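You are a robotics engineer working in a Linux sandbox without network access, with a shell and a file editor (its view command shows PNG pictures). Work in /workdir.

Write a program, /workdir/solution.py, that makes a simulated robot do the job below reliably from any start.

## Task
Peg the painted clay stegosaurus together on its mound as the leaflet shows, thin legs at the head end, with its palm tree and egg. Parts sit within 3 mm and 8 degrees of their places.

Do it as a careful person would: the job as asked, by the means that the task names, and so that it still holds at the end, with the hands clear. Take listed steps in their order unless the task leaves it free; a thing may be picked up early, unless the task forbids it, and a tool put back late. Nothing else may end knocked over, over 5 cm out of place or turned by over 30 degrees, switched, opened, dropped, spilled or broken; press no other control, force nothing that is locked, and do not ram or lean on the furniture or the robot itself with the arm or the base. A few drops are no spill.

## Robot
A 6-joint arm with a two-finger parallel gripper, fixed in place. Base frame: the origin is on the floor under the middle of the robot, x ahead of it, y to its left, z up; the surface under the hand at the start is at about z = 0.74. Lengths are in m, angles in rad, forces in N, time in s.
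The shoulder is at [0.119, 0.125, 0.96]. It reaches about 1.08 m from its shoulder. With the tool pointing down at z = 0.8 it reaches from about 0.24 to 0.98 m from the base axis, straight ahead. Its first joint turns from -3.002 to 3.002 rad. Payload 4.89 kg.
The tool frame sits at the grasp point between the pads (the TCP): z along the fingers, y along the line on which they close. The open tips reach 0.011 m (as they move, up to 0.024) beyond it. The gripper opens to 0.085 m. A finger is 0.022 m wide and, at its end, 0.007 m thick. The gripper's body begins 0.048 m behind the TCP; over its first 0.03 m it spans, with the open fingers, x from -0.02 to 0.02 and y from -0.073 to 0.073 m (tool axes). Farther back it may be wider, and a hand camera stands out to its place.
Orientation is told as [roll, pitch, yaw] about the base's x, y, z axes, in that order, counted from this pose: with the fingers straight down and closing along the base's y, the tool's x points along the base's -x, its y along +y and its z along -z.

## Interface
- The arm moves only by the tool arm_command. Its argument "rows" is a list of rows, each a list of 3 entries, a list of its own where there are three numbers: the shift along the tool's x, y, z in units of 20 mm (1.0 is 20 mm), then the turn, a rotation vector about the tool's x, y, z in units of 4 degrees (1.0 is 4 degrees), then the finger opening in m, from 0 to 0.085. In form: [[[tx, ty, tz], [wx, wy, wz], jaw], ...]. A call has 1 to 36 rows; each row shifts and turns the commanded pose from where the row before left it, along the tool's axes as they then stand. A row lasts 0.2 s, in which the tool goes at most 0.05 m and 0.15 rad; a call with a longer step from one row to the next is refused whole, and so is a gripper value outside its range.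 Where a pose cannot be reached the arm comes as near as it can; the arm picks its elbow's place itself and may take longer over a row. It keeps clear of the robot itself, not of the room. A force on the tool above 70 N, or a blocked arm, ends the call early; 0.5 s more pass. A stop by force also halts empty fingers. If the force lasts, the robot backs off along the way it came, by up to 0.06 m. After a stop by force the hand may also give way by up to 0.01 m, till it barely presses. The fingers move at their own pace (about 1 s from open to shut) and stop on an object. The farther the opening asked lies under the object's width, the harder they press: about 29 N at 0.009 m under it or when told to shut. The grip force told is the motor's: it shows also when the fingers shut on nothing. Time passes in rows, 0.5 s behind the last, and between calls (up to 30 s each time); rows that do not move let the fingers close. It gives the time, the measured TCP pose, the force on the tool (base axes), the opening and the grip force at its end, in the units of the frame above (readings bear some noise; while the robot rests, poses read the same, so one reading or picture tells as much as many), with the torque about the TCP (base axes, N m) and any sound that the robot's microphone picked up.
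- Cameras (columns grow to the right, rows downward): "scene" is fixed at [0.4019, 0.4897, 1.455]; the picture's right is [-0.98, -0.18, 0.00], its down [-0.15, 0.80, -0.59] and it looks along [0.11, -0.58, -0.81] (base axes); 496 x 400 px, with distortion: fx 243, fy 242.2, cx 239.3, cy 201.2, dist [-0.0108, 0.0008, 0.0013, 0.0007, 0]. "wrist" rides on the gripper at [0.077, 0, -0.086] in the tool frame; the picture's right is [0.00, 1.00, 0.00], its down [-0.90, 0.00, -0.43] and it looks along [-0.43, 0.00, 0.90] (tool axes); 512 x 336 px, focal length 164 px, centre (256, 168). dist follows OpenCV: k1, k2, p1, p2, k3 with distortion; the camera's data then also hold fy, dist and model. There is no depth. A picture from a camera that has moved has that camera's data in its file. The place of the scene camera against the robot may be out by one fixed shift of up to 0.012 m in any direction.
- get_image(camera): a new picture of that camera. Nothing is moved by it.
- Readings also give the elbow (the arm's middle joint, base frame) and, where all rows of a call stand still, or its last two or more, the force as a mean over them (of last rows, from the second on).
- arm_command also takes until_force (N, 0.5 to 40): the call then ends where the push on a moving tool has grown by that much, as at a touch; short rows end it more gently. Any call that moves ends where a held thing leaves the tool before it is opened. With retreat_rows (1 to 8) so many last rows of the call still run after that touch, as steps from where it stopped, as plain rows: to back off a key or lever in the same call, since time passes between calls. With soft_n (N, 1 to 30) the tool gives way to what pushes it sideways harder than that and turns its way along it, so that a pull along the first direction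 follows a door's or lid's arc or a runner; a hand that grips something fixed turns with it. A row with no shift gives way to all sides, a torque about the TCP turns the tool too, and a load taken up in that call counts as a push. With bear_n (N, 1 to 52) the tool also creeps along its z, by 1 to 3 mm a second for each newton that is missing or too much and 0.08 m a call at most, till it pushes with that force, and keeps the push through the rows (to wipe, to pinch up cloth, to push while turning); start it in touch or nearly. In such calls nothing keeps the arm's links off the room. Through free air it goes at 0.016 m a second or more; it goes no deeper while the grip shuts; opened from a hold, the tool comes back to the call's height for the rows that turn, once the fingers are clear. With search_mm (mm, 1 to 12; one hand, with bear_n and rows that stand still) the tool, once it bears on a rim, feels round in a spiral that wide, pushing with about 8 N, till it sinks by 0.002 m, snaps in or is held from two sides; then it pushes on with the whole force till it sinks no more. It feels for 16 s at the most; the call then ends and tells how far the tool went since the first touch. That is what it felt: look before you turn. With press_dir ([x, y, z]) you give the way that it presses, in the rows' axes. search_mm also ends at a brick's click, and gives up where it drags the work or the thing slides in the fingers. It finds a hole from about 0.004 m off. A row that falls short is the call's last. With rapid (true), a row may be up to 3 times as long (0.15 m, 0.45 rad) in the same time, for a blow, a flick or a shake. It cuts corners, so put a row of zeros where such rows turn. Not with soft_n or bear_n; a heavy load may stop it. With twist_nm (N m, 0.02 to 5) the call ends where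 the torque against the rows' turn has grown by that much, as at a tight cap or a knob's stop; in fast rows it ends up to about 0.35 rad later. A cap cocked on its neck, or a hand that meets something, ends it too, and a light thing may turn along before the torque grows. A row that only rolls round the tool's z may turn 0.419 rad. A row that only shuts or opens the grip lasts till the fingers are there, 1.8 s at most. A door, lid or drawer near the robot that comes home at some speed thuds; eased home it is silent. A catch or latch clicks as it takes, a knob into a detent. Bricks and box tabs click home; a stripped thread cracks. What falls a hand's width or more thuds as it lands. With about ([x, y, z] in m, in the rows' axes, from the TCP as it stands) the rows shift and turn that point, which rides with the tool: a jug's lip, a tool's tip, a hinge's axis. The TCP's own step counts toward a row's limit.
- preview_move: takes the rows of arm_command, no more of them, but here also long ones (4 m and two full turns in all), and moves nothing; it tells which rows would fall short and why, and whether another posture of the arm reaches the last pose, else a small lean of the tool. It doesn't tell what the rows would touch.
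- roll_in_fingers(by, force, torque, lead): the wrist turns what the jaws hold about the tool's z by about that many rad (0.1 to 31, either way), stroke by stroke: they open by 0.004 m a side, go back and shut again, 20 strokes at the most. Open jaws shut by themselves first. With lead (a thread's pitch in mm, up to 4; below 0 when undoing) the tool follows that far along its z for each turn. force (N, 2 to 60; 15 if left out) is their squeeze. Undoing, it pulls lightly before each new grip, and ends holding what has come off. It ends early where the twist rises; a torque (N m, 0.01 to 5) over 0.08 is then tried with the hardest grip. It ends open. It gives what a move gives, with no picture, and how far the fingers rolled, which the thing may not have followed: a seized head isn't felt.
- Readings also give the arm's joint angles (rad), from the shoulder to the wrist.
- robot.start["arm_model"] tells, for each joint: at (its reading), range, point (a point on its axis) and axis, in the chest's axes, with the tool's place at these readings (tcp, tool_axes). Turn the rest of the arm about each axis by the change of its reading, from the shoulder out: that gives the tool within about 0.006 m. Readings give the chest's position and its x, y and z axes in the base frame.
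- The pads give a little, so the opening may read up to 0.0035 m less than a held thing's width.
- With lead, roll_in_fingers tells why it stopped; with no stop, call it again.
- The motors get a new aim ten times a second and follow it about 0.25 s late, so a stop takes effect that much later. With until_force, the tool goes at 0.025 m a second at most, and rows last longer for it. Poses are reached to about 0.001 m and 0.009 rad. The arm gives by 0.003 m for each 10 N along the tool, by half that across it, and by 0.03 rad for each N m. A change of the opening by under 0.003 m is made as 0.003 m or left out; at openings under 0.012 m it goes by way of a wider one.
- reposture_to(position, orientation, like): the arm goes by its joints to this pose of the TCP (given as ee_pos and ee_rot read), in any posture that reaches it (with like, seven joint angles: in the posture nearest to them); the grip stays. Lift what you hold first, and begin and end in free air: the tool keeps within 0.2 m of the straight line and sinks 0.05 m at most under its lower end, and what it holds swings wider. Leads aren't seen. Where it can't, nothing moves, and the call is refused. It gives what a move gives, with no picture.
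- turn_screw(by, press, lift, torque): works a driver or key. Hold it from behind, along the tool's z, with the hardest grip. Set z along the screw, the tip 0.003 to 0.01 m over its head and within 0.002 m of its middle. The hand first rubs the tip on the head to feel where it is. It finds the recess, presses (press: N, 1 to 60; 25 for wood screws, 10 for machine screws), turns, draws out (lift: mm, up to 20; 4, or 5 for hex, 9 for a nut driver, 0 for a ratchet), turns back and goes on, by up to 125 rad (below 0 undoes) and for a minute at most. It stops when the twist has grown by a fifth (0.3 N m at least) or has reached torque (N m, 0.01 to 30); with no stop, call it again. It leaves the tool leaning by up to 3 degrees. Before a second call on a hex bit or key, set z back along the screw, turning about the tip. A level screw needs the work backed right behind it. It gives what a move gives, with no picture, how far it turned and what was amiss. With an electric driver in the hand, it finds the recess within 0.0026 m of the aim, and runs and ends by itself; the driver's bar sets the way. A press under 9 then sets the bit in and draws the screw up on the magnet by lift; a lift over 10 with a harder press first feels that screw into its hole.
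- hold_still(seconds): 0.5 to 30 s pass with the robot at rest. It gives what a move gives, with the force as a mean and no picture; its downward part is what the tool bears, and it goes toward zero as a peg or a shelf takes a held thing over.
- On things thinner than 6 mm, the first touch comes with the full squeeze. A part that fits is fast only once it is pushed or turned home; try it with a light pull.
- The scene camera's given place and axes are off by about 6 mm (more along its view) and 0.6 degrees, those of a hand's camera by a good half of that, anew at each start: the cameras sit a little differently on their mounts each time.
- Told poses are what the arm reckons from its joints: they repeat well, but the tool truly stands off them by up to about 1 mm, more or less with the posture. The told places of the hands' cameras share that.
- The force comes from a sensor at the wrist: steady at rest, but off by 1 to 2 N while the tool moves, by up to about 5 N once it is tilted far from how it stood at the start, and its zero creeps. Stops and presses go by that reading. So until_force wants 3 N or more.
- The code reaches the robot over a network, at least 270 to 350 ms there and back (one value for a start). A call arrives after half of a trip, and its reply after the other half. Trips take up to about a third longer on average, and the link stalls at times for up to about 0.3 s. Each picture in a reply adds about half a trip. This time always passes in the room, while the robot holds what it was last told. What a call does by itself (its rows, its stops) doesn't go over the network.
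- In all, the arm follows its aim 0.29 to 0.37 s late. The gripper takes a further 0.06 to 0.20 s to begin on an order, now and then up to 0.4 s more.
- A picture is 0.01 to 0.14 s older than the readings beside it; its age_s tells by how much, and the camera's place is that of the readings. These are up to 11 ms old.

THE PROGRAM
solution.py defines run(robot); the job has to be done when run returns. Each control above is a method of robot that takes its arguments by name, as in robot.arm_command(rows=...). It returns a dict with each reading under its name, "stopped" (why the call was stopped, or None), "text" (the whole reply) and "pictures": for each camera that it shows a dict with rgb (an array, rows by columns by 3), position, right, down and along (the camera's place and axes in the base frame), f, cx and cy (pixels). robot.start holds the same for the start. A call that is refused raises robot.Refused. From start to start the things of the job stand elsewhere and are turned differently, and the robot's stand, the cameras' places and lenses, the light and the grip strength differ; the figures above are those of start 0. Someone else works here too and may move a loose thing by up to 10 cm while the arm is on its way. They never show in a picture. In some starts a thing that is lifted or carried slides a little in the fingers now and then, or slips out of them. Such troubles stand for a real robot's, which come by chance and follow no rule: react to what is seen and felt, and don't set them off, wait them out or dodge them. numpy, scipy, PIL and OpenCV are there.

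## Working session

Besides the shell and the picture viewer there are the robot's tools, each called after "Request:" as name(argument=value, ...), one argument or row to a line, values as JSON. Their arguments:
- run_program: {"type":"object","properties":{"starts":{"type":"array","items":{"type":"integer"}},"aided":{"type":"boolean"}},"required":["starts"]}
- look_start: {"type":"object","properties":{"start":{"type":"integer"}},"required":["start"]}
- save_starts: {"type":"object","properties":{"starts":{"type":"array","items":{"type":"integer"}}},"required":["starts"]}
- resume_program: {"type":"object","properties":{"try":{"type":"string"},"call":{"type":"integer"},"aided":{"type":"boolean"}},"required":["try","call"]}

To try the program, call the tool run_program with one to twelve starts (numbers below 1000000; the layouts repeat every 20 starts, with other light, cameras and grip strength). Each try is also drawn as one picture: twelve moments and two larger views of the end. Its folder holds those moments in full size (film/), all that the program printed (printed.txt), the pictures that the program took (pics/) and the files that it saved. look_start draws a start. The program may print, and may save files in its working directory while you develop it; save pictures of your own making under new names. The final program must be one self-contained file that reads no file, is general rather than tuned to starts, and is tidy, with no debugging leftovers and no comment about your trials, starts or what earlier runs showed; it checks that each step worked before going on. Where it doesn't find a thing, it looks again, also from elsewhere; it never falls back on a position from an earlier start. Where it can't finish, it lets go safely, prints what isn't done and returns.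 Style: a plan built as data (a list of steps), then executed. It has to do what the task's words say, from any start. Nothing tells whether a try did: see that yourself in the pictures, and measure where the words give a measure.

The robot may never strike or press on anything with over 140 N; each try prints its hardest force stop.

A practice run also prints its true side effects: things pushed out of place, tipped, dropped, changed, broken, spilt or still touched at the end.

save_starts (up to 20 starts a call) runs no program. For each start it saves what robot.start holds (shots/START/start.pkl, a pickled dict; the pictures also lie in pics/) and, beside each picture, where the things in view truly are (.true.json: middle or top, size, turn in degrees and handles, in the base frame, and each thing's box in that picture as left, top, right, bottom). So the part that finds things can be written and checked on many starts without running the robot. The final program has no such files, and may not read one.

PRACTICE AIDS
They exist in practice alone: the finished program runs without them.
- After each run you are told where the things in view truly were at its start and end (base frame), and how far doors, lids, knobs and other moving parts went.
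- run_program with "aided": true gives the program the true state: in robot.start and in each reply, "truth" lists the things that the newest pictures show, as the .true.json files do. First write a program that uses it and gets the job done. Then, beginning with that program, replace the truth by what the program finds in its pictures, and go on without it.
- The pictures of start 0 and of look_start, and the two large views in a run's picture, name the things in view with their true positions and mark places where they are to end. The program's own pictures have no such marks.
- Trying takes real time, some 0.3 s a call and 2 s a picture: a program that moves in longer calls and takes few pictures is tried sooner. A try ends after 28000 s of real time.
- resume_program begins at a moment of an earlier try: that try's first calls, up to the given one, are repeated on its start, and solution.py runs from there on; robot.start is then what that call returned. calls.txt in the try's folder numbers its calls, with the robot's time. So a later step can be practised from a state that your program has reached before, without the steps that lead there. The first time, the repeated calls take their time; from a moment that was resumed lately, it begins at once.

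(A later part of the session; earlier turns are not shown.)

Request:
run_program(
  starts=[10,11,12,13,14,15,16,17,18,19,21,41],
  aided=true,
)

```text
start 10: the program ran to its end; ended at 632 s after 295 calls; force stops 0; side effects: none; picture: runs/012_start10/film.png
truly, at the start (base frame, m): thin green leg middle [0.578, 0.225, 0.782], turned -90.0 degrees; thin green leg middle [0.578, 0.125, 0.782], turned -90.0 degrees; thick green leg middle [0.578, 0.075, 0.782], turned -90.0 degrees; thick green leg middle [0.578, 0.175, 0.782], turned -90.0 degrees; green dinosaur body middle [0.773, 0.365, 0.78], turned -90.0 degrees; green dinosaur head middle [0.588, 0.378, 0.765], turned -90.0 degrees; green dinosaur tail middle [0.678, 0.363, 0.764], turned -90.0 degrees; orange back plate middle [0.583, -0.185, 0.774], turned -90.0 degrees; orange back plate middle [0.583, -0.125, 0.774], turned -90.0 degrees; yellow back plate middle [0.643, -0.125, 0.771], turned -90.0 degrees; cream tail spike middle [0.578, -0.005, 0.774], turned -90.0 degrees; brown palm trunk middle [0.728, -0.065, 0.814], turned -90.0 degrees; green palm crown middle [0.793, -0.13, 0.765], turned -90.0 degrees; blue clay egg middle [0.728, -0.185, 0.772], turned -90.0 degrees
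truly, at the end (base frame, m): thin green leg middle [0.723, 0.151, 0.788], turned -90.0 degrees; thick green leg middle [0.722, 0.091, 0.788], turned -90.0 degrees; green dinosaur body middle [0.737, 0.121, 0.834], turned -91.0 degrees; green dinosaur head middle [0.739, 0.217, 0.821], turned -91.0 degrees; green dinosaur tail middle [0.736, 0.011, 0.82], turned -91.0 degrees; yellow back plate middle [0.738, 0.173, 0.86], turned -94.0 degrees; orange back plate middle [0.737, 0.095, 0.869], turned -93.0 degrees; red back plate middle [0.737, 0.122, 0.875], turned -92.0 degrees; orange back plate middle [0.738, 0.149, 0.869], turned -93.0 degrees; yellow back plate middle [0.737, 0.069, 0.86], turned -92.0 degrees; cream tail spike middle [0.734, -0.029, 0.831], turned -89.0 degrees; cream tail spike middle [0.736, 0.0, 0.832], turned -92.0 degrees; brown palm trunk middle [0.781, 0.038, 0.82], turned -91.0 degrees; green palm crown middle [0.781, 0.038, 0.885], turned -90.0 degrees; blue clay egg middle [0.702, 0.195, 0.778], turned -90.0 degrees; brown clay mound middle [0.738, 0.12, 0.762], turned -90.0 degrees
head: the head had moved; trying again
The stegosaurus is complete.

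start 11: the program ran to its end; ended at 610 s after 298 calls; force stops 0; side effects: none; picture: runs/012_start11/film.png
truly, at the start (base frame, m): thin green leg middle [0.578, 0.225, 0.782], turned -90.0 degrees; thin green leg middle [0.578, 0.125, 0.782], turned -90.0 degrees; thick green leg middle [0.578, 0.075, 0.782], turned -90.0 degrees; thick green leg middle [0.578, 0.175, 0.782], turned -90.0 degrees; green dinosaur body middle [0.773, 0.365, 0.78], turned -90.0 degrees; green dinosaur head middle [0.588, 0.378, 0.765], turned -90.0 degrees; green dinosaur tail middle [0.678, 0.363, 0.764], turned -90.0 degrees; yellow back plate middle [0.583, -0.065, 0.771], turned -90.0 degrees; orange back plate middle [0.583, -0.185, 0.774], turned -90.0 degrees; red back plate middle [0.643, -0.065, 0.778], turned -90.0 degrees; orange back plate middle [0.583, -0.125, 0.774], turned -90.0 degrees; yellow back plate middle [0.643, -0.125, 0.771], turned -90.0 degrees; cream tail spike middle [0.643, -0.185, 0.774], turned -90.0 degrees; cream tail spike middle [0.578, -0.005, 0.774], turned -90.0 degrees; brown palm trunk middle [0.728, -0.065, 0.814], turned -90.0 degrees; green palm crown middle [0.793, -0.13, 0.765], turned -90.0 degrees
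truly, at the end (base frame, m): thin green leg middle [0.723, 0.15, 0.788], turned -90.0 degrees; thick green leg middle [0.723, 0.09, 0.788], turned -90.0 degrees; green dinosaur body middle [0.738, 0.12, 0.834], turned -90.0 degrees; green dinosaur head middle [0.738, 0.215, 0.821], turned -90.0 degrees; green dinosaur tail middle [0.739, 0.01, 0.82], turned -90.0 degrees; yellow back plate middle [0.738, 0.172, 0.86], turned -88.0 degrees; orange back plate middle [0.738, 0.093, 0.869], turned -87.0 degrees; red back plate middle [0.738, 0.119, 0.875], turned -90.0 degrees; orange back plate middle [0.738, 0.147, 0.869], turned -88.0 degrees; yellow back plate middle [0.739, 0.068, 0.86], turned -88.0 degrees; cream tail spike middle [0.739, -0.03, 0.831], turned -91.0 degrees; cream tail spike middle [0.738, -0.002, 0.832], turned -90.0 degrees; brown palm trunk middle [0.781, 0.038, 0.82], turned -90.0 degrees; green palm crown middle [0.782, 0.038, 0.885], turned -90.0 degrees; blue clay egg middle [0.702, 0.195, 0.778], turned -90.0 degrees; brown clay mound middle [0.738, 0.12, 0.762], turned -90.0 degrees
The stegosaurus is complete.

start 12: the program ran to its end; ended at 622 s after 299 calls; force stops 1, the hardest at 70 N; side effects: none; picture: runs/012_start12/film.png
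truly, at the start (base frame, m): thin green leg middle [0.578, 0.225, 0.782], turned -90.0 degrees; thin green leg middle [0.578, 0.125, 0.782], turned -90.0 degrees; thick green leg middle [0.578, 0.075, 0.782], turned -90.0 degrees; thick green leg middle [0.578, 0.175, 0.782], turned -90.0 degrees; green dinosaur body middle [0.773, 0.365, 0.78], turned -90.0 degrees; green dinosaur head middle [0.588, 0.378, 0.765], turned -90.0 degrees; green dinosaur tail middle [0.678, 0.363, 0.764], turned -90.0 degrees; yellow back plate middle [0.583, -0.065, 0.771], turned -90.0 degrees; orange back plate middle [0.583, -0.185, 0.774], turned -90.0 degrees; red back plate middle [0.643, -0.065, 0.778], turned -90.0 degrees; orange back plate middle [0.583, -0.125, 0.774], turned -90.0 degrees; yellow back plate middle [0.643, -0.125, 0.771], turned -90.0 degrees; cream tail spike middle [0.643, -0.185, 0.774], turned -90.0 degrees; cream tail spike middle [0.578, -0.005, 0.774], turned -90.0 degrees; brown palm trunk middle [0.728, -0.065, 0.814], turned -90.0 degrees; green palm crown middle [0.793, -0.13, 0.765], turned -90.0 degrees
truly, at the end (base frame, m): thick green leg middle [0.723, 0.09, 0.788], turned -90.0 degrees; green dinosaur body middle [0.738, 0.121, 0.834], turned -90.0 degrees; green dinosaur head middle [0.738, 0.217, 0.821], turned -90.0 degrees; green dinosaur tail middle [0.736, 0.011, 0.819], turned -91.0 degrees; yellow back plate middle [0.738, 0.173, 0.86], turned -90.0 degrees; orange back plate middle [0.737, 0.094, 0.869], turned -90.0 degrees; red back plate middle [0.738, 0.121, 0.875], turned -90.0 degrees; orange back plate middle [0.738, 0.148, 0.869], turned -90.0 degrees; yellow back plate middle [0.737, 0.069, 0.86], turned -90.0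 degrees; cream tail spike middle [0.735, -0.03, 0.831], turned -90.0 degrees; cream tail spike middle [0.736, -0.001, 0.832], turned -91.0 degrees; brown palm trunk middle [0.781, 0.038, 0.82], turned -90.0 degrees; green palm crown middle [0.78, 0.038, 0.885], turned -90.0 degrees; blue clay egg middle [0.703, 0.195, 0.778], turned -90.0 degrees; brown clay mound middle [0.738, 0.12, 0.762], turned -90.0 degrees; figure parts board middle [0.688, 0.12, 0.753], turned -90.0 degrees
The stegosaurus is complete.

start 13: the program ran to its end; ended at 606 s after 303 calls; force stops 0; side effects: none; picture: runs/012_start13/film.png
truly, at the start (base frame, m): thin green leg middle [0.578, 0.225, 0.782], turned -90.0 degrees; thin green leg middle [0.578, 0.125, 0.782], turned -90.0 degrees; thick green leg middle [0.578, 0.075, 0.782], turned -90.0 degrees; thick green leg middle [0.578, 0.175, 0.782], turned -90.0 degrees; green dinosaur body middle [0.773, 0.365, 0.78], turned -90.0 degrees; green dinosaur head middle [0.588, 0.378, 0.765], turned -90.0 degrees; green dinosaur tail middle [0.678, 0.363, 0.764], turned -90.0 degrees; yellow back plate middle [0.583, -0.065, 0.771], turned -90.0 degrees; orange back plate middle [0.583, -0.185, 0.774], turned -90.0 degrees; red back plate middle [0.643, -0.065, 0.778], turned -90.0 degrees; orange back plate middle [0.583, -0.125, 0.774], turned -90.0 degrees; yellow back plate middle [0.643, -0.125, 0.771], turned -90.0 degrees; cream tail spike middle [0.643, -0.185, 0.774], turned -90.0 degrees; cream tail spike middle [0.578, -0.005, 0.774], turned -90.0 degrees; brown palm trunk middle [0.728, -0.065, 0.814], turned -90.0 degrees; green palm crown middle [0.793, -0.13, 0.765], turned -90.0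 degrees
truly, at the end (base frame, m): thin green leg middle [0.723, 0.151, 0.788], turned -90.0 degrees; thick green leg middle [0.722, 0.091, 0.788], turned -90.0 degrees; green dinosaur body middle [0.738, 0.121, 0.834], turned -90.0 degrees; green dinosaur head middle [0.738, 0.217, 0.821], turned -91.0 degrees; green dinosaur tail middle [0.737, 0.011, 0.819], turned -91.0 degrees; yellow back plate middle [0.737, 0.174, 0.86], turned -91.0 degrees; orange back plate middle [0.738, 0.095, 0.869], turned -90.0 degrees; red back plate middle [0.737, 0.122, 0.875], turned -90.0 degrees; orange back plate middle [0.737, 0.148, 0.869], turned -90.0 degrees; yellow back plate middle [0.738, 0.069, 0.86], turned -90.0 degrees; cream tail spike middle [0.643, -0.185, 0.774], turned -90.0 degrees; cream tail spike middle [0.736, -0.001, 0.832], turned -90.0 degrees; brown palm trunk middle [0.781, 0.038, 0.82], turned -91.0 degrees; green palm crown middle [0.781, 0.038, 0.885], turned -90.0 degrees; blue clay egg middle [0.702, 0.195, 0.778], turned -90.0 degrees; brown clay mound middle [0.738, 0.12, 0.762], turned -90.0 degrees
head: the head had moved; trying again
SKIPPED outer tail spike a tail spike was not found
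Not done: outer tail spike

start 14: the program ran to its end; ended at 622 s after 305 calls; force stops 0; side effects: none; picture: runs/012_start14/film.png
truly, at the start (base frame, m): thin green leg middle [0.578, 0.225, 0.782], turned -90.0 degrees; thin green leg middle [0.578, 0.125, 0.782], turned -90.0 degrees; thick green leg middle [0.578, 0.075, 0.782], turned -90.0 degrees; thick green leg middle [0.578, 0.175, 0.782], turned -90.0 degrees; green dinosaur body middle [0.773, 0.365, 0.78], turned -90.0 degrees; green dinosaur head middle [0.588, 0.378, 0.765], turned -90.0 degrees; green dinosaur tail middle [0.678, 0.363, 0.764], turned -90.0 degrees; yellow back plate middle [0.583, -0.065, 0.771], turned -90.0 degrees; orange back plate middle [0.583, -0.185, 0.774], turned -90.0 degrees; red back plate middle [0.643, -0.065, 0.778], turned -90.0 degrees; orange back plate middle [0.583, -0.125, 0.774], turned -90.0 degrees; yellow back plate middle [0.643, -0.125, 0.771], turned -90.0 degrees; cream tail spike middle [0.578, -0.005, 0.774], turned -90.0 degrees; brown palm trunk middle [0.728, -0.065, 0.814], turned -90.0 degrees; green palm crown middle [0.793, -0.13, 0.765], turned -90.0 degrees; blue clay egg middle [0.728, -0.185, 0.772], turned -90.0 degrees
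truly, at the end (base frame, m): thin green leg middle [0.723, 0.151, 0.788], turned -89.0 degrees; thick green leg middle [0.723, 0.09, 0.788], turned -89.0 degrees; green dinosaur body middle [0.739, 0.121, 0.834], turned -89.0 degrees; green dinosaur head middle [0.737, 0.217, 0.821], turned -89.0 degrees; green dinosaur tail middle [0.742, 0.011, 0.819], turned -88.0 degrees; yellow back plate middle [0.738, 0.174, 0.86], turned -88.0 degrees; orange back plate middle [0.739, 0.094, 0.869], turned -87.0 degrees; red back plate middle [0.739, 0.121, 0.875], turned -88.0 degrees; orange back plate middle [0.738, 0.148, 0.869], turned -88.0 degrees; yellow back plate middle [0.74, 0.069, 0.86], turned -88.0 degrees; cream tail spike middle [0.743, -0.029, 0.831], turned -89.0 degrees; cream tail spike middle [0.742, -0.001, 0.832], turned -89.0 degrees; brown palm trunk middle [0.781, 0.038, 0.82], turned -90.0 degrees; green palm crown middle [0.781, 0.038, 0.885], turned -90.0 degrees; blue clay egg middle [0.702, 0.195, 0.778], turned -91.0 degrees; brown clay mound middle [0.738, 0.12, 0.762], turned -90.0 degrees
The stegosaurus is complete.

start 15: the program ran to its end; ended at 618 s after 296 calls; force stops 0; side effects: none; picture: runs/012_start15/film.png
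truly, at the start (base frame, m): thin green leg middle [0.578, 0.225, 0.782], turned -90.0 degrees; thin green leg middle [0.578, 0.125, 0.782], turned -90.0 degrees; thick green leg middle [0.578, 0.075, 0.782], turned -90.0 degrees; thick green leg middle [0.578, 0.175, 0.782], turned -90.0 degrees; green dinosaur body middle [0.773, 0.365, 0.78], turned -90.0 degrees; green dinosaur head middle [0.588, 0.378, 0.765], turned -90.0 degrees; green dinosaur tail middle [0.678, 0.363, 0.764], turned -90.0 degrees; yellow back plate middle [0.583, -0.065, 0.771], turned -90.0 degrees; orange back plate middle [0.583, -0.185, 0.774], turned -90.0 degrees; red back plate middle [0.643, -0.065, 0.778], turned -90.0 degrees; orange back plate middle [0.583, -0.125, 0.774], turned -90.0 degrees; yellow back plate middle [0.643, -0.125, 0.771], turned -90.0 degrees; brown palm trunk middle [0.728, -0.065, 0.814], turned -90.0 degrees; green palm crown middle [0.793, -0.13, 0.765], turned -90.0 degrees; blue clay egg middle [0.728, -0.185, 0.772], turned -90.0 degrees
truly, at the end (base frame, m): thin green leg middle [0.723, 0.15, 0.788], turned -90.0 degrees; thick green leg middle [0.722, 0.09, 0.788], turned -90.0 degrees; green dinosaur body middle [0.738, 0.12, 0.834], turned -90.0 degrees; green dinosaur head middle [0.738, 0.216, 0.821], turned -90.0 degrees; green dinosaur tail middle [0.737, 0.01, 0.819], turned -91.0 degrees; yellow back plate middle [0.738, 0.173, 0.86], turned -92.0 degrees; orange back plate middle [0.737, 0.094, 0.869], turned -91.0 degrees; red back plate middle [0.738, 0.121, 0.875], turned -91.0 degrees; orange back plate middle [0.738, 0.148, 0.869], turned -91.0 degrees; yellow back plate middle [0.737, 0.068, 0.86], turned -93.0 degrees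; cream tail spike middle [0.736, -0.03, 0.831], turned -90.0 degrees; cream tail spike middle [0.736, -0.001, 0.832], turned -88.0 degrees; brown palm trunk middle [0.781, 0.038, 0.82], turned -90.0 degrees; green palm crown middle [0.782, 0.038, 0.885], turned -90.0 degrees; blue clay egg middle [0.702, 0.195, 0.778], turned -90.0 degrees; brown clay mound middle [0.738, 0.12, 0.762], turned -90.0 degrees
The stegosaurus is complete.

start 16: the program ran to its end; ended at 302 s after 144 calls; force stops 0; side effects: none; picture: runs/012_start16/film.png
truly, at the start (base frame, m): thin green leg middle [0.578, 0.225, 0.782], turned -90.0 degrees; thin green leg middle [0.578, 0.125, 0.782], turned -90.0 degrees; thick green leg middle [0.578, 0.075, 0.782], turned -90.0 degrees; thick green leg middle [0.578, 0.175, 0.782], turned -90.0 degrees; green dinosaur body middle [0.773, 0.365, 0.78], turned -90.0 degrees; green dinosaur head middle [0.588, 0.378, 0.765], turned -90.0 degrees; green dinosaur tail middle [0.678, 0.363, 0.764], turned -90.0 degrees; yellow back plate middle [0.583, -0.065, 0.771], turned -90.0 degrees; orange back plate middle [0.583, -0.185, 0.774], turned -90.0 degrees; red back plate middle [0.643, -0.065, 0.778], turned -90.0 degrees; orange back plate middle [0.583, -0.125, 0.774], turned -90.0 degrees; yellow back plate middle [0.643, -0.125, 0.771], turned -90.0 degrees; cream tail spike middle [0.643, -0.185, 0.774], turned -90.0 degrees; cream tail spike middle [0.578, -0.005, 0.774], turned -90.0 degrees; brown palm trunk middle [0.728, -0.065, 0.814], turned -90.0 degrees; green palm crown middle [0.793, -0.13, 0.765], turned -90.0 degrees
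truly, at the end (base frame, m): thin green leg middle [0.723, 0.15, 0.788], turned -90.0 degrees; thick green leg middle [0.723, 0.09, 0.788], turned -90.0 degrees; green dinosaur body middle [0.738, 0.121, 0.834], turned -90.0 degrees; green dinosaur head middle [0.739, 0.217, 0.821], turned -90.0 degrees; green dinosaur tail middle [0.738, 0.011, 0.82], turned -90.0 degrees; yellow back plate middle [0.583, -0.065, 0.771], turned -90.0 degrees; orange back plate middle [0.583, -0.185, 0.774], turned -90.0 degrees; red back plate middle [0.643, -0.065, 0.778], turned -90.0 degrees; orange back plate middle [0.583, -0.125, 0.774], turned -90.0 degrees; yellow back plate middle [0.643, -0.125, 0.771], turned -90.0 degrees; cream tail spike middle [0.643, -0.185, 0.774], turned -90.0 degrees; cream tail spike middle [0.578, -0.005, 0.774], turned -90.0 degrees; brown palm trunk middle [0.728, -0.065, 0.814], turned -90.0 degrees; green palm crown middle [0.793, -0.13, 0.765], turned -90.0 degrees; blue clay egg middle [0.728, -0.185, 0.772], turned -90.0 degrees; brown clay mound middle [0.738, 0.12, 0.762], turned -90.0 degrees
tail: the tail did not stay; trying again
Stopped: there is no room for the hand at the tail.
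Not done: tail, front yellow plate, front orange plate, red plate, hind orange plate, hind yellow plate, inner tail spike, outer tail spike, egg, palm trunk, palm crown

start 17: the program ran to its end; ended at 631 s after 299 calls; force stops 0; side effects: none; picture: runs/012_start17/film.png
truly, at the start (base frame, m): thin green leg middle [0.578, 0.225, 0.782], turned -90.0 degrees; thin green leg middle [0.578, 0.125, 0.782], turned -90.0 degrees; thick green leg middle [0.578, 0.075, 0.782], turned -90.0 degrees; thick green leg middle [0.578, 0.175, 0.782], turned -90.0 degrees; green dinosaur body middle [0.773, 0.365, 0.78], turned -90.0 degrees; green dinosaur head middle [0.588, 0.378, 0.765], turned -90.0 degrees; green dinosaur tail middle [0.678, 0.363, 0.764], turned -90.0 degrees; yellow back plate middle [0.583, -0.065, 0.771], turned -90.0 degrees; orange back plate middle [0.583, -0.185, 0.774], turned -90.0 degrees; red back plate middle [0.643, -0.065, 0.778], turned -90.0 degrees; orange back plate middle [0.583, -0.125, 0.774], turned -90.0 degrees; yellow back plate middle [0.643, -0.125, 0.771], turned -90.0 degrees; cream tail spike middle [0.643, -0.185, 0.774], turned -90.0 degrees; cream tail spike middle [0.578, -0.005, 0.774], turned -90.0 degrees; brown palm trunk middle [0.728, -0.065, 0.814], turned -90.0 degrees; green palm crown middle [0.793, -0.13, 0.765], turned -90.0 degrees
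truly, at the end (base frame, m): thin green leg middle [0.723, 0.15, 0.788], turned -90.0 degrees; thick green leg middle [0.723, 0.09, 0.788], turned -90.0 degrees; green dinosaur body middle [0.739, 0.121, 0.834], turned -90.0 degrees; green dinosaur head middle [0.739, 0.217, 0.821], turned -90.0 degrees; green dinosaur tail middle [0.738, 0.011, 0.819], turned -90.0 degrees; yellow back plate middle [0.739, 0.173, 0.86], turned -89.0 degrees; orange back plate middle [0.739, 0.094, 0.869], turned -89.0 degrees; red back plate middle [0.739, 0.121, 0.875], turned -88.0 degrees; orange back plate middle [0.739, 0.148, 0.869], turned -89.0 degrees; yellow back plate middle [0.739, 0.069, 0.86], turned -91.0 degrees; cream tail spike middle [0.739, -0.029, 0.831], turned -90.0 degrees; cream tail spike middle [0.738, -0.001, 0.832], turned -90.0 degrees; brown palm trunk middle [0.781, 0.038, 0.82], turned -90.0 degrees; green palm crown middle [0.781, 0.039, 0.885], turned -90.0 degrees; blue clay egg middle [0.702, 0.195, 0.778], turned -91.0 degrees; brown clay mound middle [0.738, 0.12, 0.762], turned -90.0 degrees
The stegosaurus is complete.

start 18: the program ran to its end; ended at 618 s after 303 calls; force stops 0; side effects: none; picture: runs/012_start18/film.png
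truly, at the start (base frame, m): thin green leg middle [0.578, 0.225, 0.782], turned -90.0 degrees; thin green leg middle [0.578, 0.125, 0.782], turned -90.0 degrees; thick green leg middle [0.578, 0.075, 0.782], turned -90.0 degrees; thick green leg middle [0.578, 0.175, 0.782], turned -90.0 degrees; green dinosaur body middle [0.773, 0.365, 0.78], turned -90.0 degrees; green dinosaur head middle [0.588, 0.378, 0.765], turned -90.0 degrees; green dinosaur tail middle [0.678, 0.363, 0.764], turned -90.0 degrees; yellow back plate middle [0.583, -0.065, 0.771], turned -90.0 degrees; orange back plate middle [0.583, -0.185, 0.774], turned -90.0 degrees; red back plate middle [0.643, -0.065, 0.778], turned -90.0 degrees; orange back plate middle [0.583, -0.125, 0.774], turned -90.0 degrees; yellow back plate middle [0.643, -0.125, 0.771], turned -90.0 degrees; cream tail spike middle [0.643, -0.185, 0.774], turned -90.0 degrees; cream tail spike middle [0.578, -0.005, 0.774], turned -90.0 degrees; brown palm trunk middle [0.728, -0.065, 0.814], turned -90.0 degrees; green palm crown middle [0.793, -0.13, 0.765], turned -90.0 degrees
truly, at the end (base frame, m): thin green leg middle [0.723, 0.151, 0.788], turned -89.0 degrees; thick green leg middle [0.723, 0.091, 0.788], turned -90.0 degrees; green dinosaur body middle [0.739, 0.121, 0.834], turned -90.0 degrees; green dinosaur head middle [0.738, 0.217, 0.821], turned -90.0 degrees; green dinosaur tail middle [0.74, 0.011, 0.819], turned -89.0 degrees; yellow back plate middle [0.739, 0.174, 0.86], turned -90.0 degrees; orange back plate middle [0.739, 0.095, 0.869], turned -89.0 degrees; red back plate middle [0.739, 0.121, 0.875], turned -89.0 degrees; orange back plate middle [0.738, 0.149, 0.869], turned -89.0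 degrees; yellow back plate middle [0.739, 0.069, 0.86], turned -91.0 degrees; cream tail spike middle [0.741, -0.028, 0.831], turned -89.0 degrees; cream tail spike middle [0.74, 0.0, 0.832], turned -90.0 degrees; brown palm trunk middle [0.781, 0.039, 0.82], turned -90.0 degrees; green palm crown middle [0.781, 0.039, 0.885], turned -90.0 degrees; blue clay egg middle [0.702, 0.196, 0.778], turned -90.0 degrees; brown clay mound middle [0.738, 0.12, 0.762], turned -90.0 degrees
The stegosaurus is complete.

start 19: the program ran to its end; ended at 302 s after 152 calls; force stops 0; side effects: none; picture: runs/012_start19/film.png
truly, at the start (base frame, m): thin green leg middle [0.578, 0.225, 0.782], turned -90.0 degrees; thin green leg middle [0.578, 0.125, 0.782], turned -90.0 degrees; thick green leg middle [0.578, 0.075, 0.782], turned -90.0 degrees; thick green leg middle [0.578, 0.175, 0.782], turned -90.0 degrees; green dinosaur body middle [0.773, 0.365, 0.78], turned -90.0 degrees; green dinosaur head middle [0.588, 0.378, 0.765], turned -90.0 degrees; green dinosaur tail middle [0.678, 0.363, 0.764], turned -90.0 degrees; yellow back plate middle [0.583, -0.065, 0.771], turned -90.0 degrees; orange back plate middle [0.583, -0.185, 0.774], turned -90.0 degrees; red back plate middle [0.643, -0.065, 0.778], turned -90.0 degrees; orange back plate middle [0.583, -0.125, 0.774], turned -90.0 degrees; yellow back plate middle [0.643, -0.125, 0.771], turned -90.0 degrees; cream tail spike middle [0.578, -0.005, 0.774], turned -90.0 degrees; brown palm trunk middle [0.728, -0.065, 0.814], turned -90.0 degrees; green palm crown middle [0.793, -0.13, 0.765], turned -90.0 degrees; blue clay egg middle [0.728, -0.185, 0.772], turned -90.0 degrees
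truly, at the end (base frame, m): thin green leg middle [0.722, 0.151, 0.788], turned -90.0 degrees; thick green leg middle [0.722, 0.091, 0.788], turned -90.0 degrees; green dinosaur body middle [0.737, 0.121, 0.834], turned -90.0 degrees; green dinosaur head middle [0.738, 0.217, 0.821], turned -91.0 degrees; green dinosaur tail middle [0.737, 0.011, 0.82], turned -90.0 degrees; yellow back plate middle [0.583, -0.065, 0.771], turned -90.0 degrees; orange back plate middle [0.583, -0.185, 0.774], turned -90.0 degrees; red back plate middle [0.643, -0.065, 0.778], turned -90.0 degrees; orange back plate middle [0.583, -0.125, 0.774], turned -90.0 degrees; yellow back plate middle [0.643, -0.125, 0.771], turned -90.0 degrees; cream tail spike middle [0.643, -0.185, 0.774], turned -90.0 degrees; cream tail spike middle [0.578, -0.005, 0.774], turned -90.0 degrees; brown palm trunk middle [0.728, -0.065, 0.814], turned -90.0 degrees; green palm crown middle [0.793, -0.13, 0.765], turned -90.0 degrees; blue clay egg middle [0.728, -0.185, 0.772], turned -90.0 degrees; brown clay mound middle [0.738, 0.12, 0.762], turned -90.0 degrees
tail: the tail did not stay; trying again
Stopped: there is no room for the hand at the tail.
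Not done: tail, front yellow plate, front orange plate, red plate, hind orange plate, hind yellow plate, inner tail spike, outer tail spike, egg, palm trunk, palm crown

start 21: the program ran to its end; ended at 589 s after 285 calls; force stops 0; side effects: none; picture: runs/012_start21/film.png
truly, at the start (base frame, m): thin green leg middle [0.578, 0.225, 0.782], turned -90.0 degrees; thin green leg middle [0.578, 0.125, 0.782], turned -90.0 degrees; thick green leg middle [0.578, 0.075, 0.782], turned -90.0 degrees; thick green leg middle [0.578, 0.175, 0.782], turned -90.0 degrees; green dinosaur body middle [0.773, 0.365, 0.78], turned -90.0 degrees; green dinosaur head middle [0.588, 0.378, 0.765], turned -90.0 degrees; green dinosaur tail middle [0.678, 0.363, 0.764], turned -90.0 degrees; yellow back plate middle [0.583, -0.065, 0.771], turned -90.0 degrees; orange back plate middle [0.583, -0.185, 0.774], turned -90.0 degrees; red back plate middle [0.643, -0.065, 0.778], turned -90.0 degrees; orange back plate middle [0.583, -0.125, 0.774], turned -90.0 degrees; yellow back plate middle [0.643, -0.125, 0.771], turned -90.0 degrees; cream tail spike middle [0.643, -0.185, 0.774], turned -90.0 degrees; brown palm trunk middle [0.728, -0.065, 0.814], turned -90.0 degrees; green palm crown middle [0.793, -0.13, 0.765], turned -90.0 degrees; blue clay egg middle [0.728, -0.185, 0.772], turned -90.0 degrees
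truly, at the end (base frame, m): thick green leg middle [0.722, 0.09, 0.788], turned -90.0 degrees; green dinosaur body middle [0.738, 0.121, 0.834], turned -89.0 degrees; green dinosaur head middle [0.736, 0.217, 0.821], turned -89.0 degrees; green dinosaur tail middle [0.739, 0.011, 0.82], turned -89.0 degrees; yellow back plate middle [0.737, 0.173, 0.86], turned -88.0 degrees; orange back plate middle [0.738, 0.094, 0.869], turned -86.0 degrees; red back plate middle [0.737, 0.121, 0.875], turned -88.0 degrees; orange back plate middle [0.737, 0.148, 0.869], turned -87.0 degrees; yellow back plate middle [0.738, 0.069, 0.86], turned -89.0 degrees; cream tail spike middle [0.74, -0.029, 0.831], turned -89.0 degrees; cream tail spike middle [0.74, -0.001, 0.832], turned -90.0 degrees; brown palm trunk middle [0.781, 0.038, 0.82], turned -90.0 degrees; green palm crown middle [0.781, 0.038, 0.885], turned -90.0 degrees; blue clay egg middle [0.702, 0.195, 0.778], turned -90.0 degrees; brown clay mound middle [0.738, 0.12, 0.762], turned -90.0 degrees; dinosaur leaflet middle [0.995, 0.092, 0.873], turned -78.0 degrees
The stegosaurus is complete.

start 41: the program ran to its end; ended at 643 s after 321 calls; force stops 0; side effects: none; picture: runs/012_start41/film.png
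truly, at the start (base frame, m): thin green leg middle [0.578, 0.225, 0.782], turned -90.0 degrees; thin green leg middle [0.578, 0.125, 0.782], turned -90.0 degrees; thick green leg middle [0.578, 0.075, 0.782], turned -90.0 degrees; thick green leg middle [0.578, 0.175, 0.782], turned -90.0 degrees; green dinosaur body middle [0.773, 0.365, 0.78], turned -90.0 degrees; green dinosaur head middle [0.588, 0.378, 0.765], turned -90.0 degrees; green dinosaur tail middle [0.678, 0.363, 0.764], turned -90.0 degrees; yellow back plate middle [0.583, -0.065, 0.771], turned -90.0 degrees; orange back plate middle [0.583, -0.185, 0.774], turned -90.0 degrees; red back plate middle [0.643, -0.065, 0.778], turned -90.0 degrees; orange back plate middle [0.583, -0.125, 0.774], turned -90.0 degrees; yellow back plate middle [0.643, -0.125, 0.771], turned -90.0 degrees; cream tail spike middle [0.643, -0.185, 0.774], turned -90.0 degrees; cream tail spike middle [0.578, -0.005, 0.774], turned -90.0 degrees; brown palm trunk middle [0.728, -0.065, 0.814], turned -90.0 degrees; green palm crown middle [0.793, -0.13, 0.765], turned -90.0 degrees
truly, at the end (base frame, m): thin green leg middle [0.723, 0.15, 0.788], turned -90.0 degrees; thick green leg middle [0.723, 0.09, 0.788], turned -90.0 degrees; green dinosaur body middle [0.738, 0.121, 0.834], turned -90.0 degrees; green dinosaur head middle [0.738, 0.217, 0.821], turned -90.0 degrees; green dinosaur tail middle [0.739, 0.011, 0.819], turned -90.0 degrees; yellow back plate middle [0.738, 0.173, 0.86], turned -89.0 degrees; orange back plate middle [0.739, 0.094, 0.869], turned -88.0 degrees; red back plate middle [0.739, 0.121, 0.875], turned -88.0 degrees; orange back plate middle [0.738, 0.148, 0.869], turned -89.0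 degrees; yellow back plate middle [0.739, 0.069, 0.86], turned -87.0 degrees; cream tail spike middle [0.74, -0.029, 0.831], turned -89.0 degrees; cream tail spike middle [0.74, -0.001, 0.832], turned -91.0 degrees; brown palm trunk middle [0.781, 0.038, 0.82], turned -90.0 degrees; green palm crown middle [0.782, 0.038, 0.885], turned -90.0 degrees; blue clay egg middle [0.702, 0.195, 0.778], turned -90.0 degrees; brown clay mound middle [0.738, 0.12, 0.762], turned -90.0 degrees
tail: the tail had moved; trying again
The stegosaurus is complete.
```

```bash
cd /workdir && ls && wc -l src/*.py dev/*.py
```

```text
__pycache__
dev
pics
runs
shots
solution.py
src
start0
v
    74 src/a_geom.py
   192 src/b_kit.py
    48 src/c_hand.py
   437 src/d_vision.py
   116 src/e_arm.py
    44 src/f_plan.py
    89 src/g_scene.py
   403 src/h_job.py
    49 dev/ba0.py
    53 dev/base0.py
   176 dev/e1.py
    73 dev/e2.py
    17 dev/e3.py
    12 dev/e4.py
     8 dev/e5.py
     4 dev/ed.py
    98 dev/hooks.py
     7 dev/mont.py
    24 dev/ov.py
    15 dev/rect.py
   100 dev/shp.py
    73 dev/shp1.py
    13 dev/st.py
    16 dev/st2.py
    24 dev/t1.py
     9 dev/t10.py
    16 dev/t11.py
    15 dev/t2.py
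    15 dev/t3.py
    11 dev/t4.py
    12 dev/t5.py
    11 dev/t6.py
    20 dev/t7.py
    10 dev/t8.py
    12 dev/t9.py
     4 dev/tr.py
  1410 dev/vis.py
  3710 total
```

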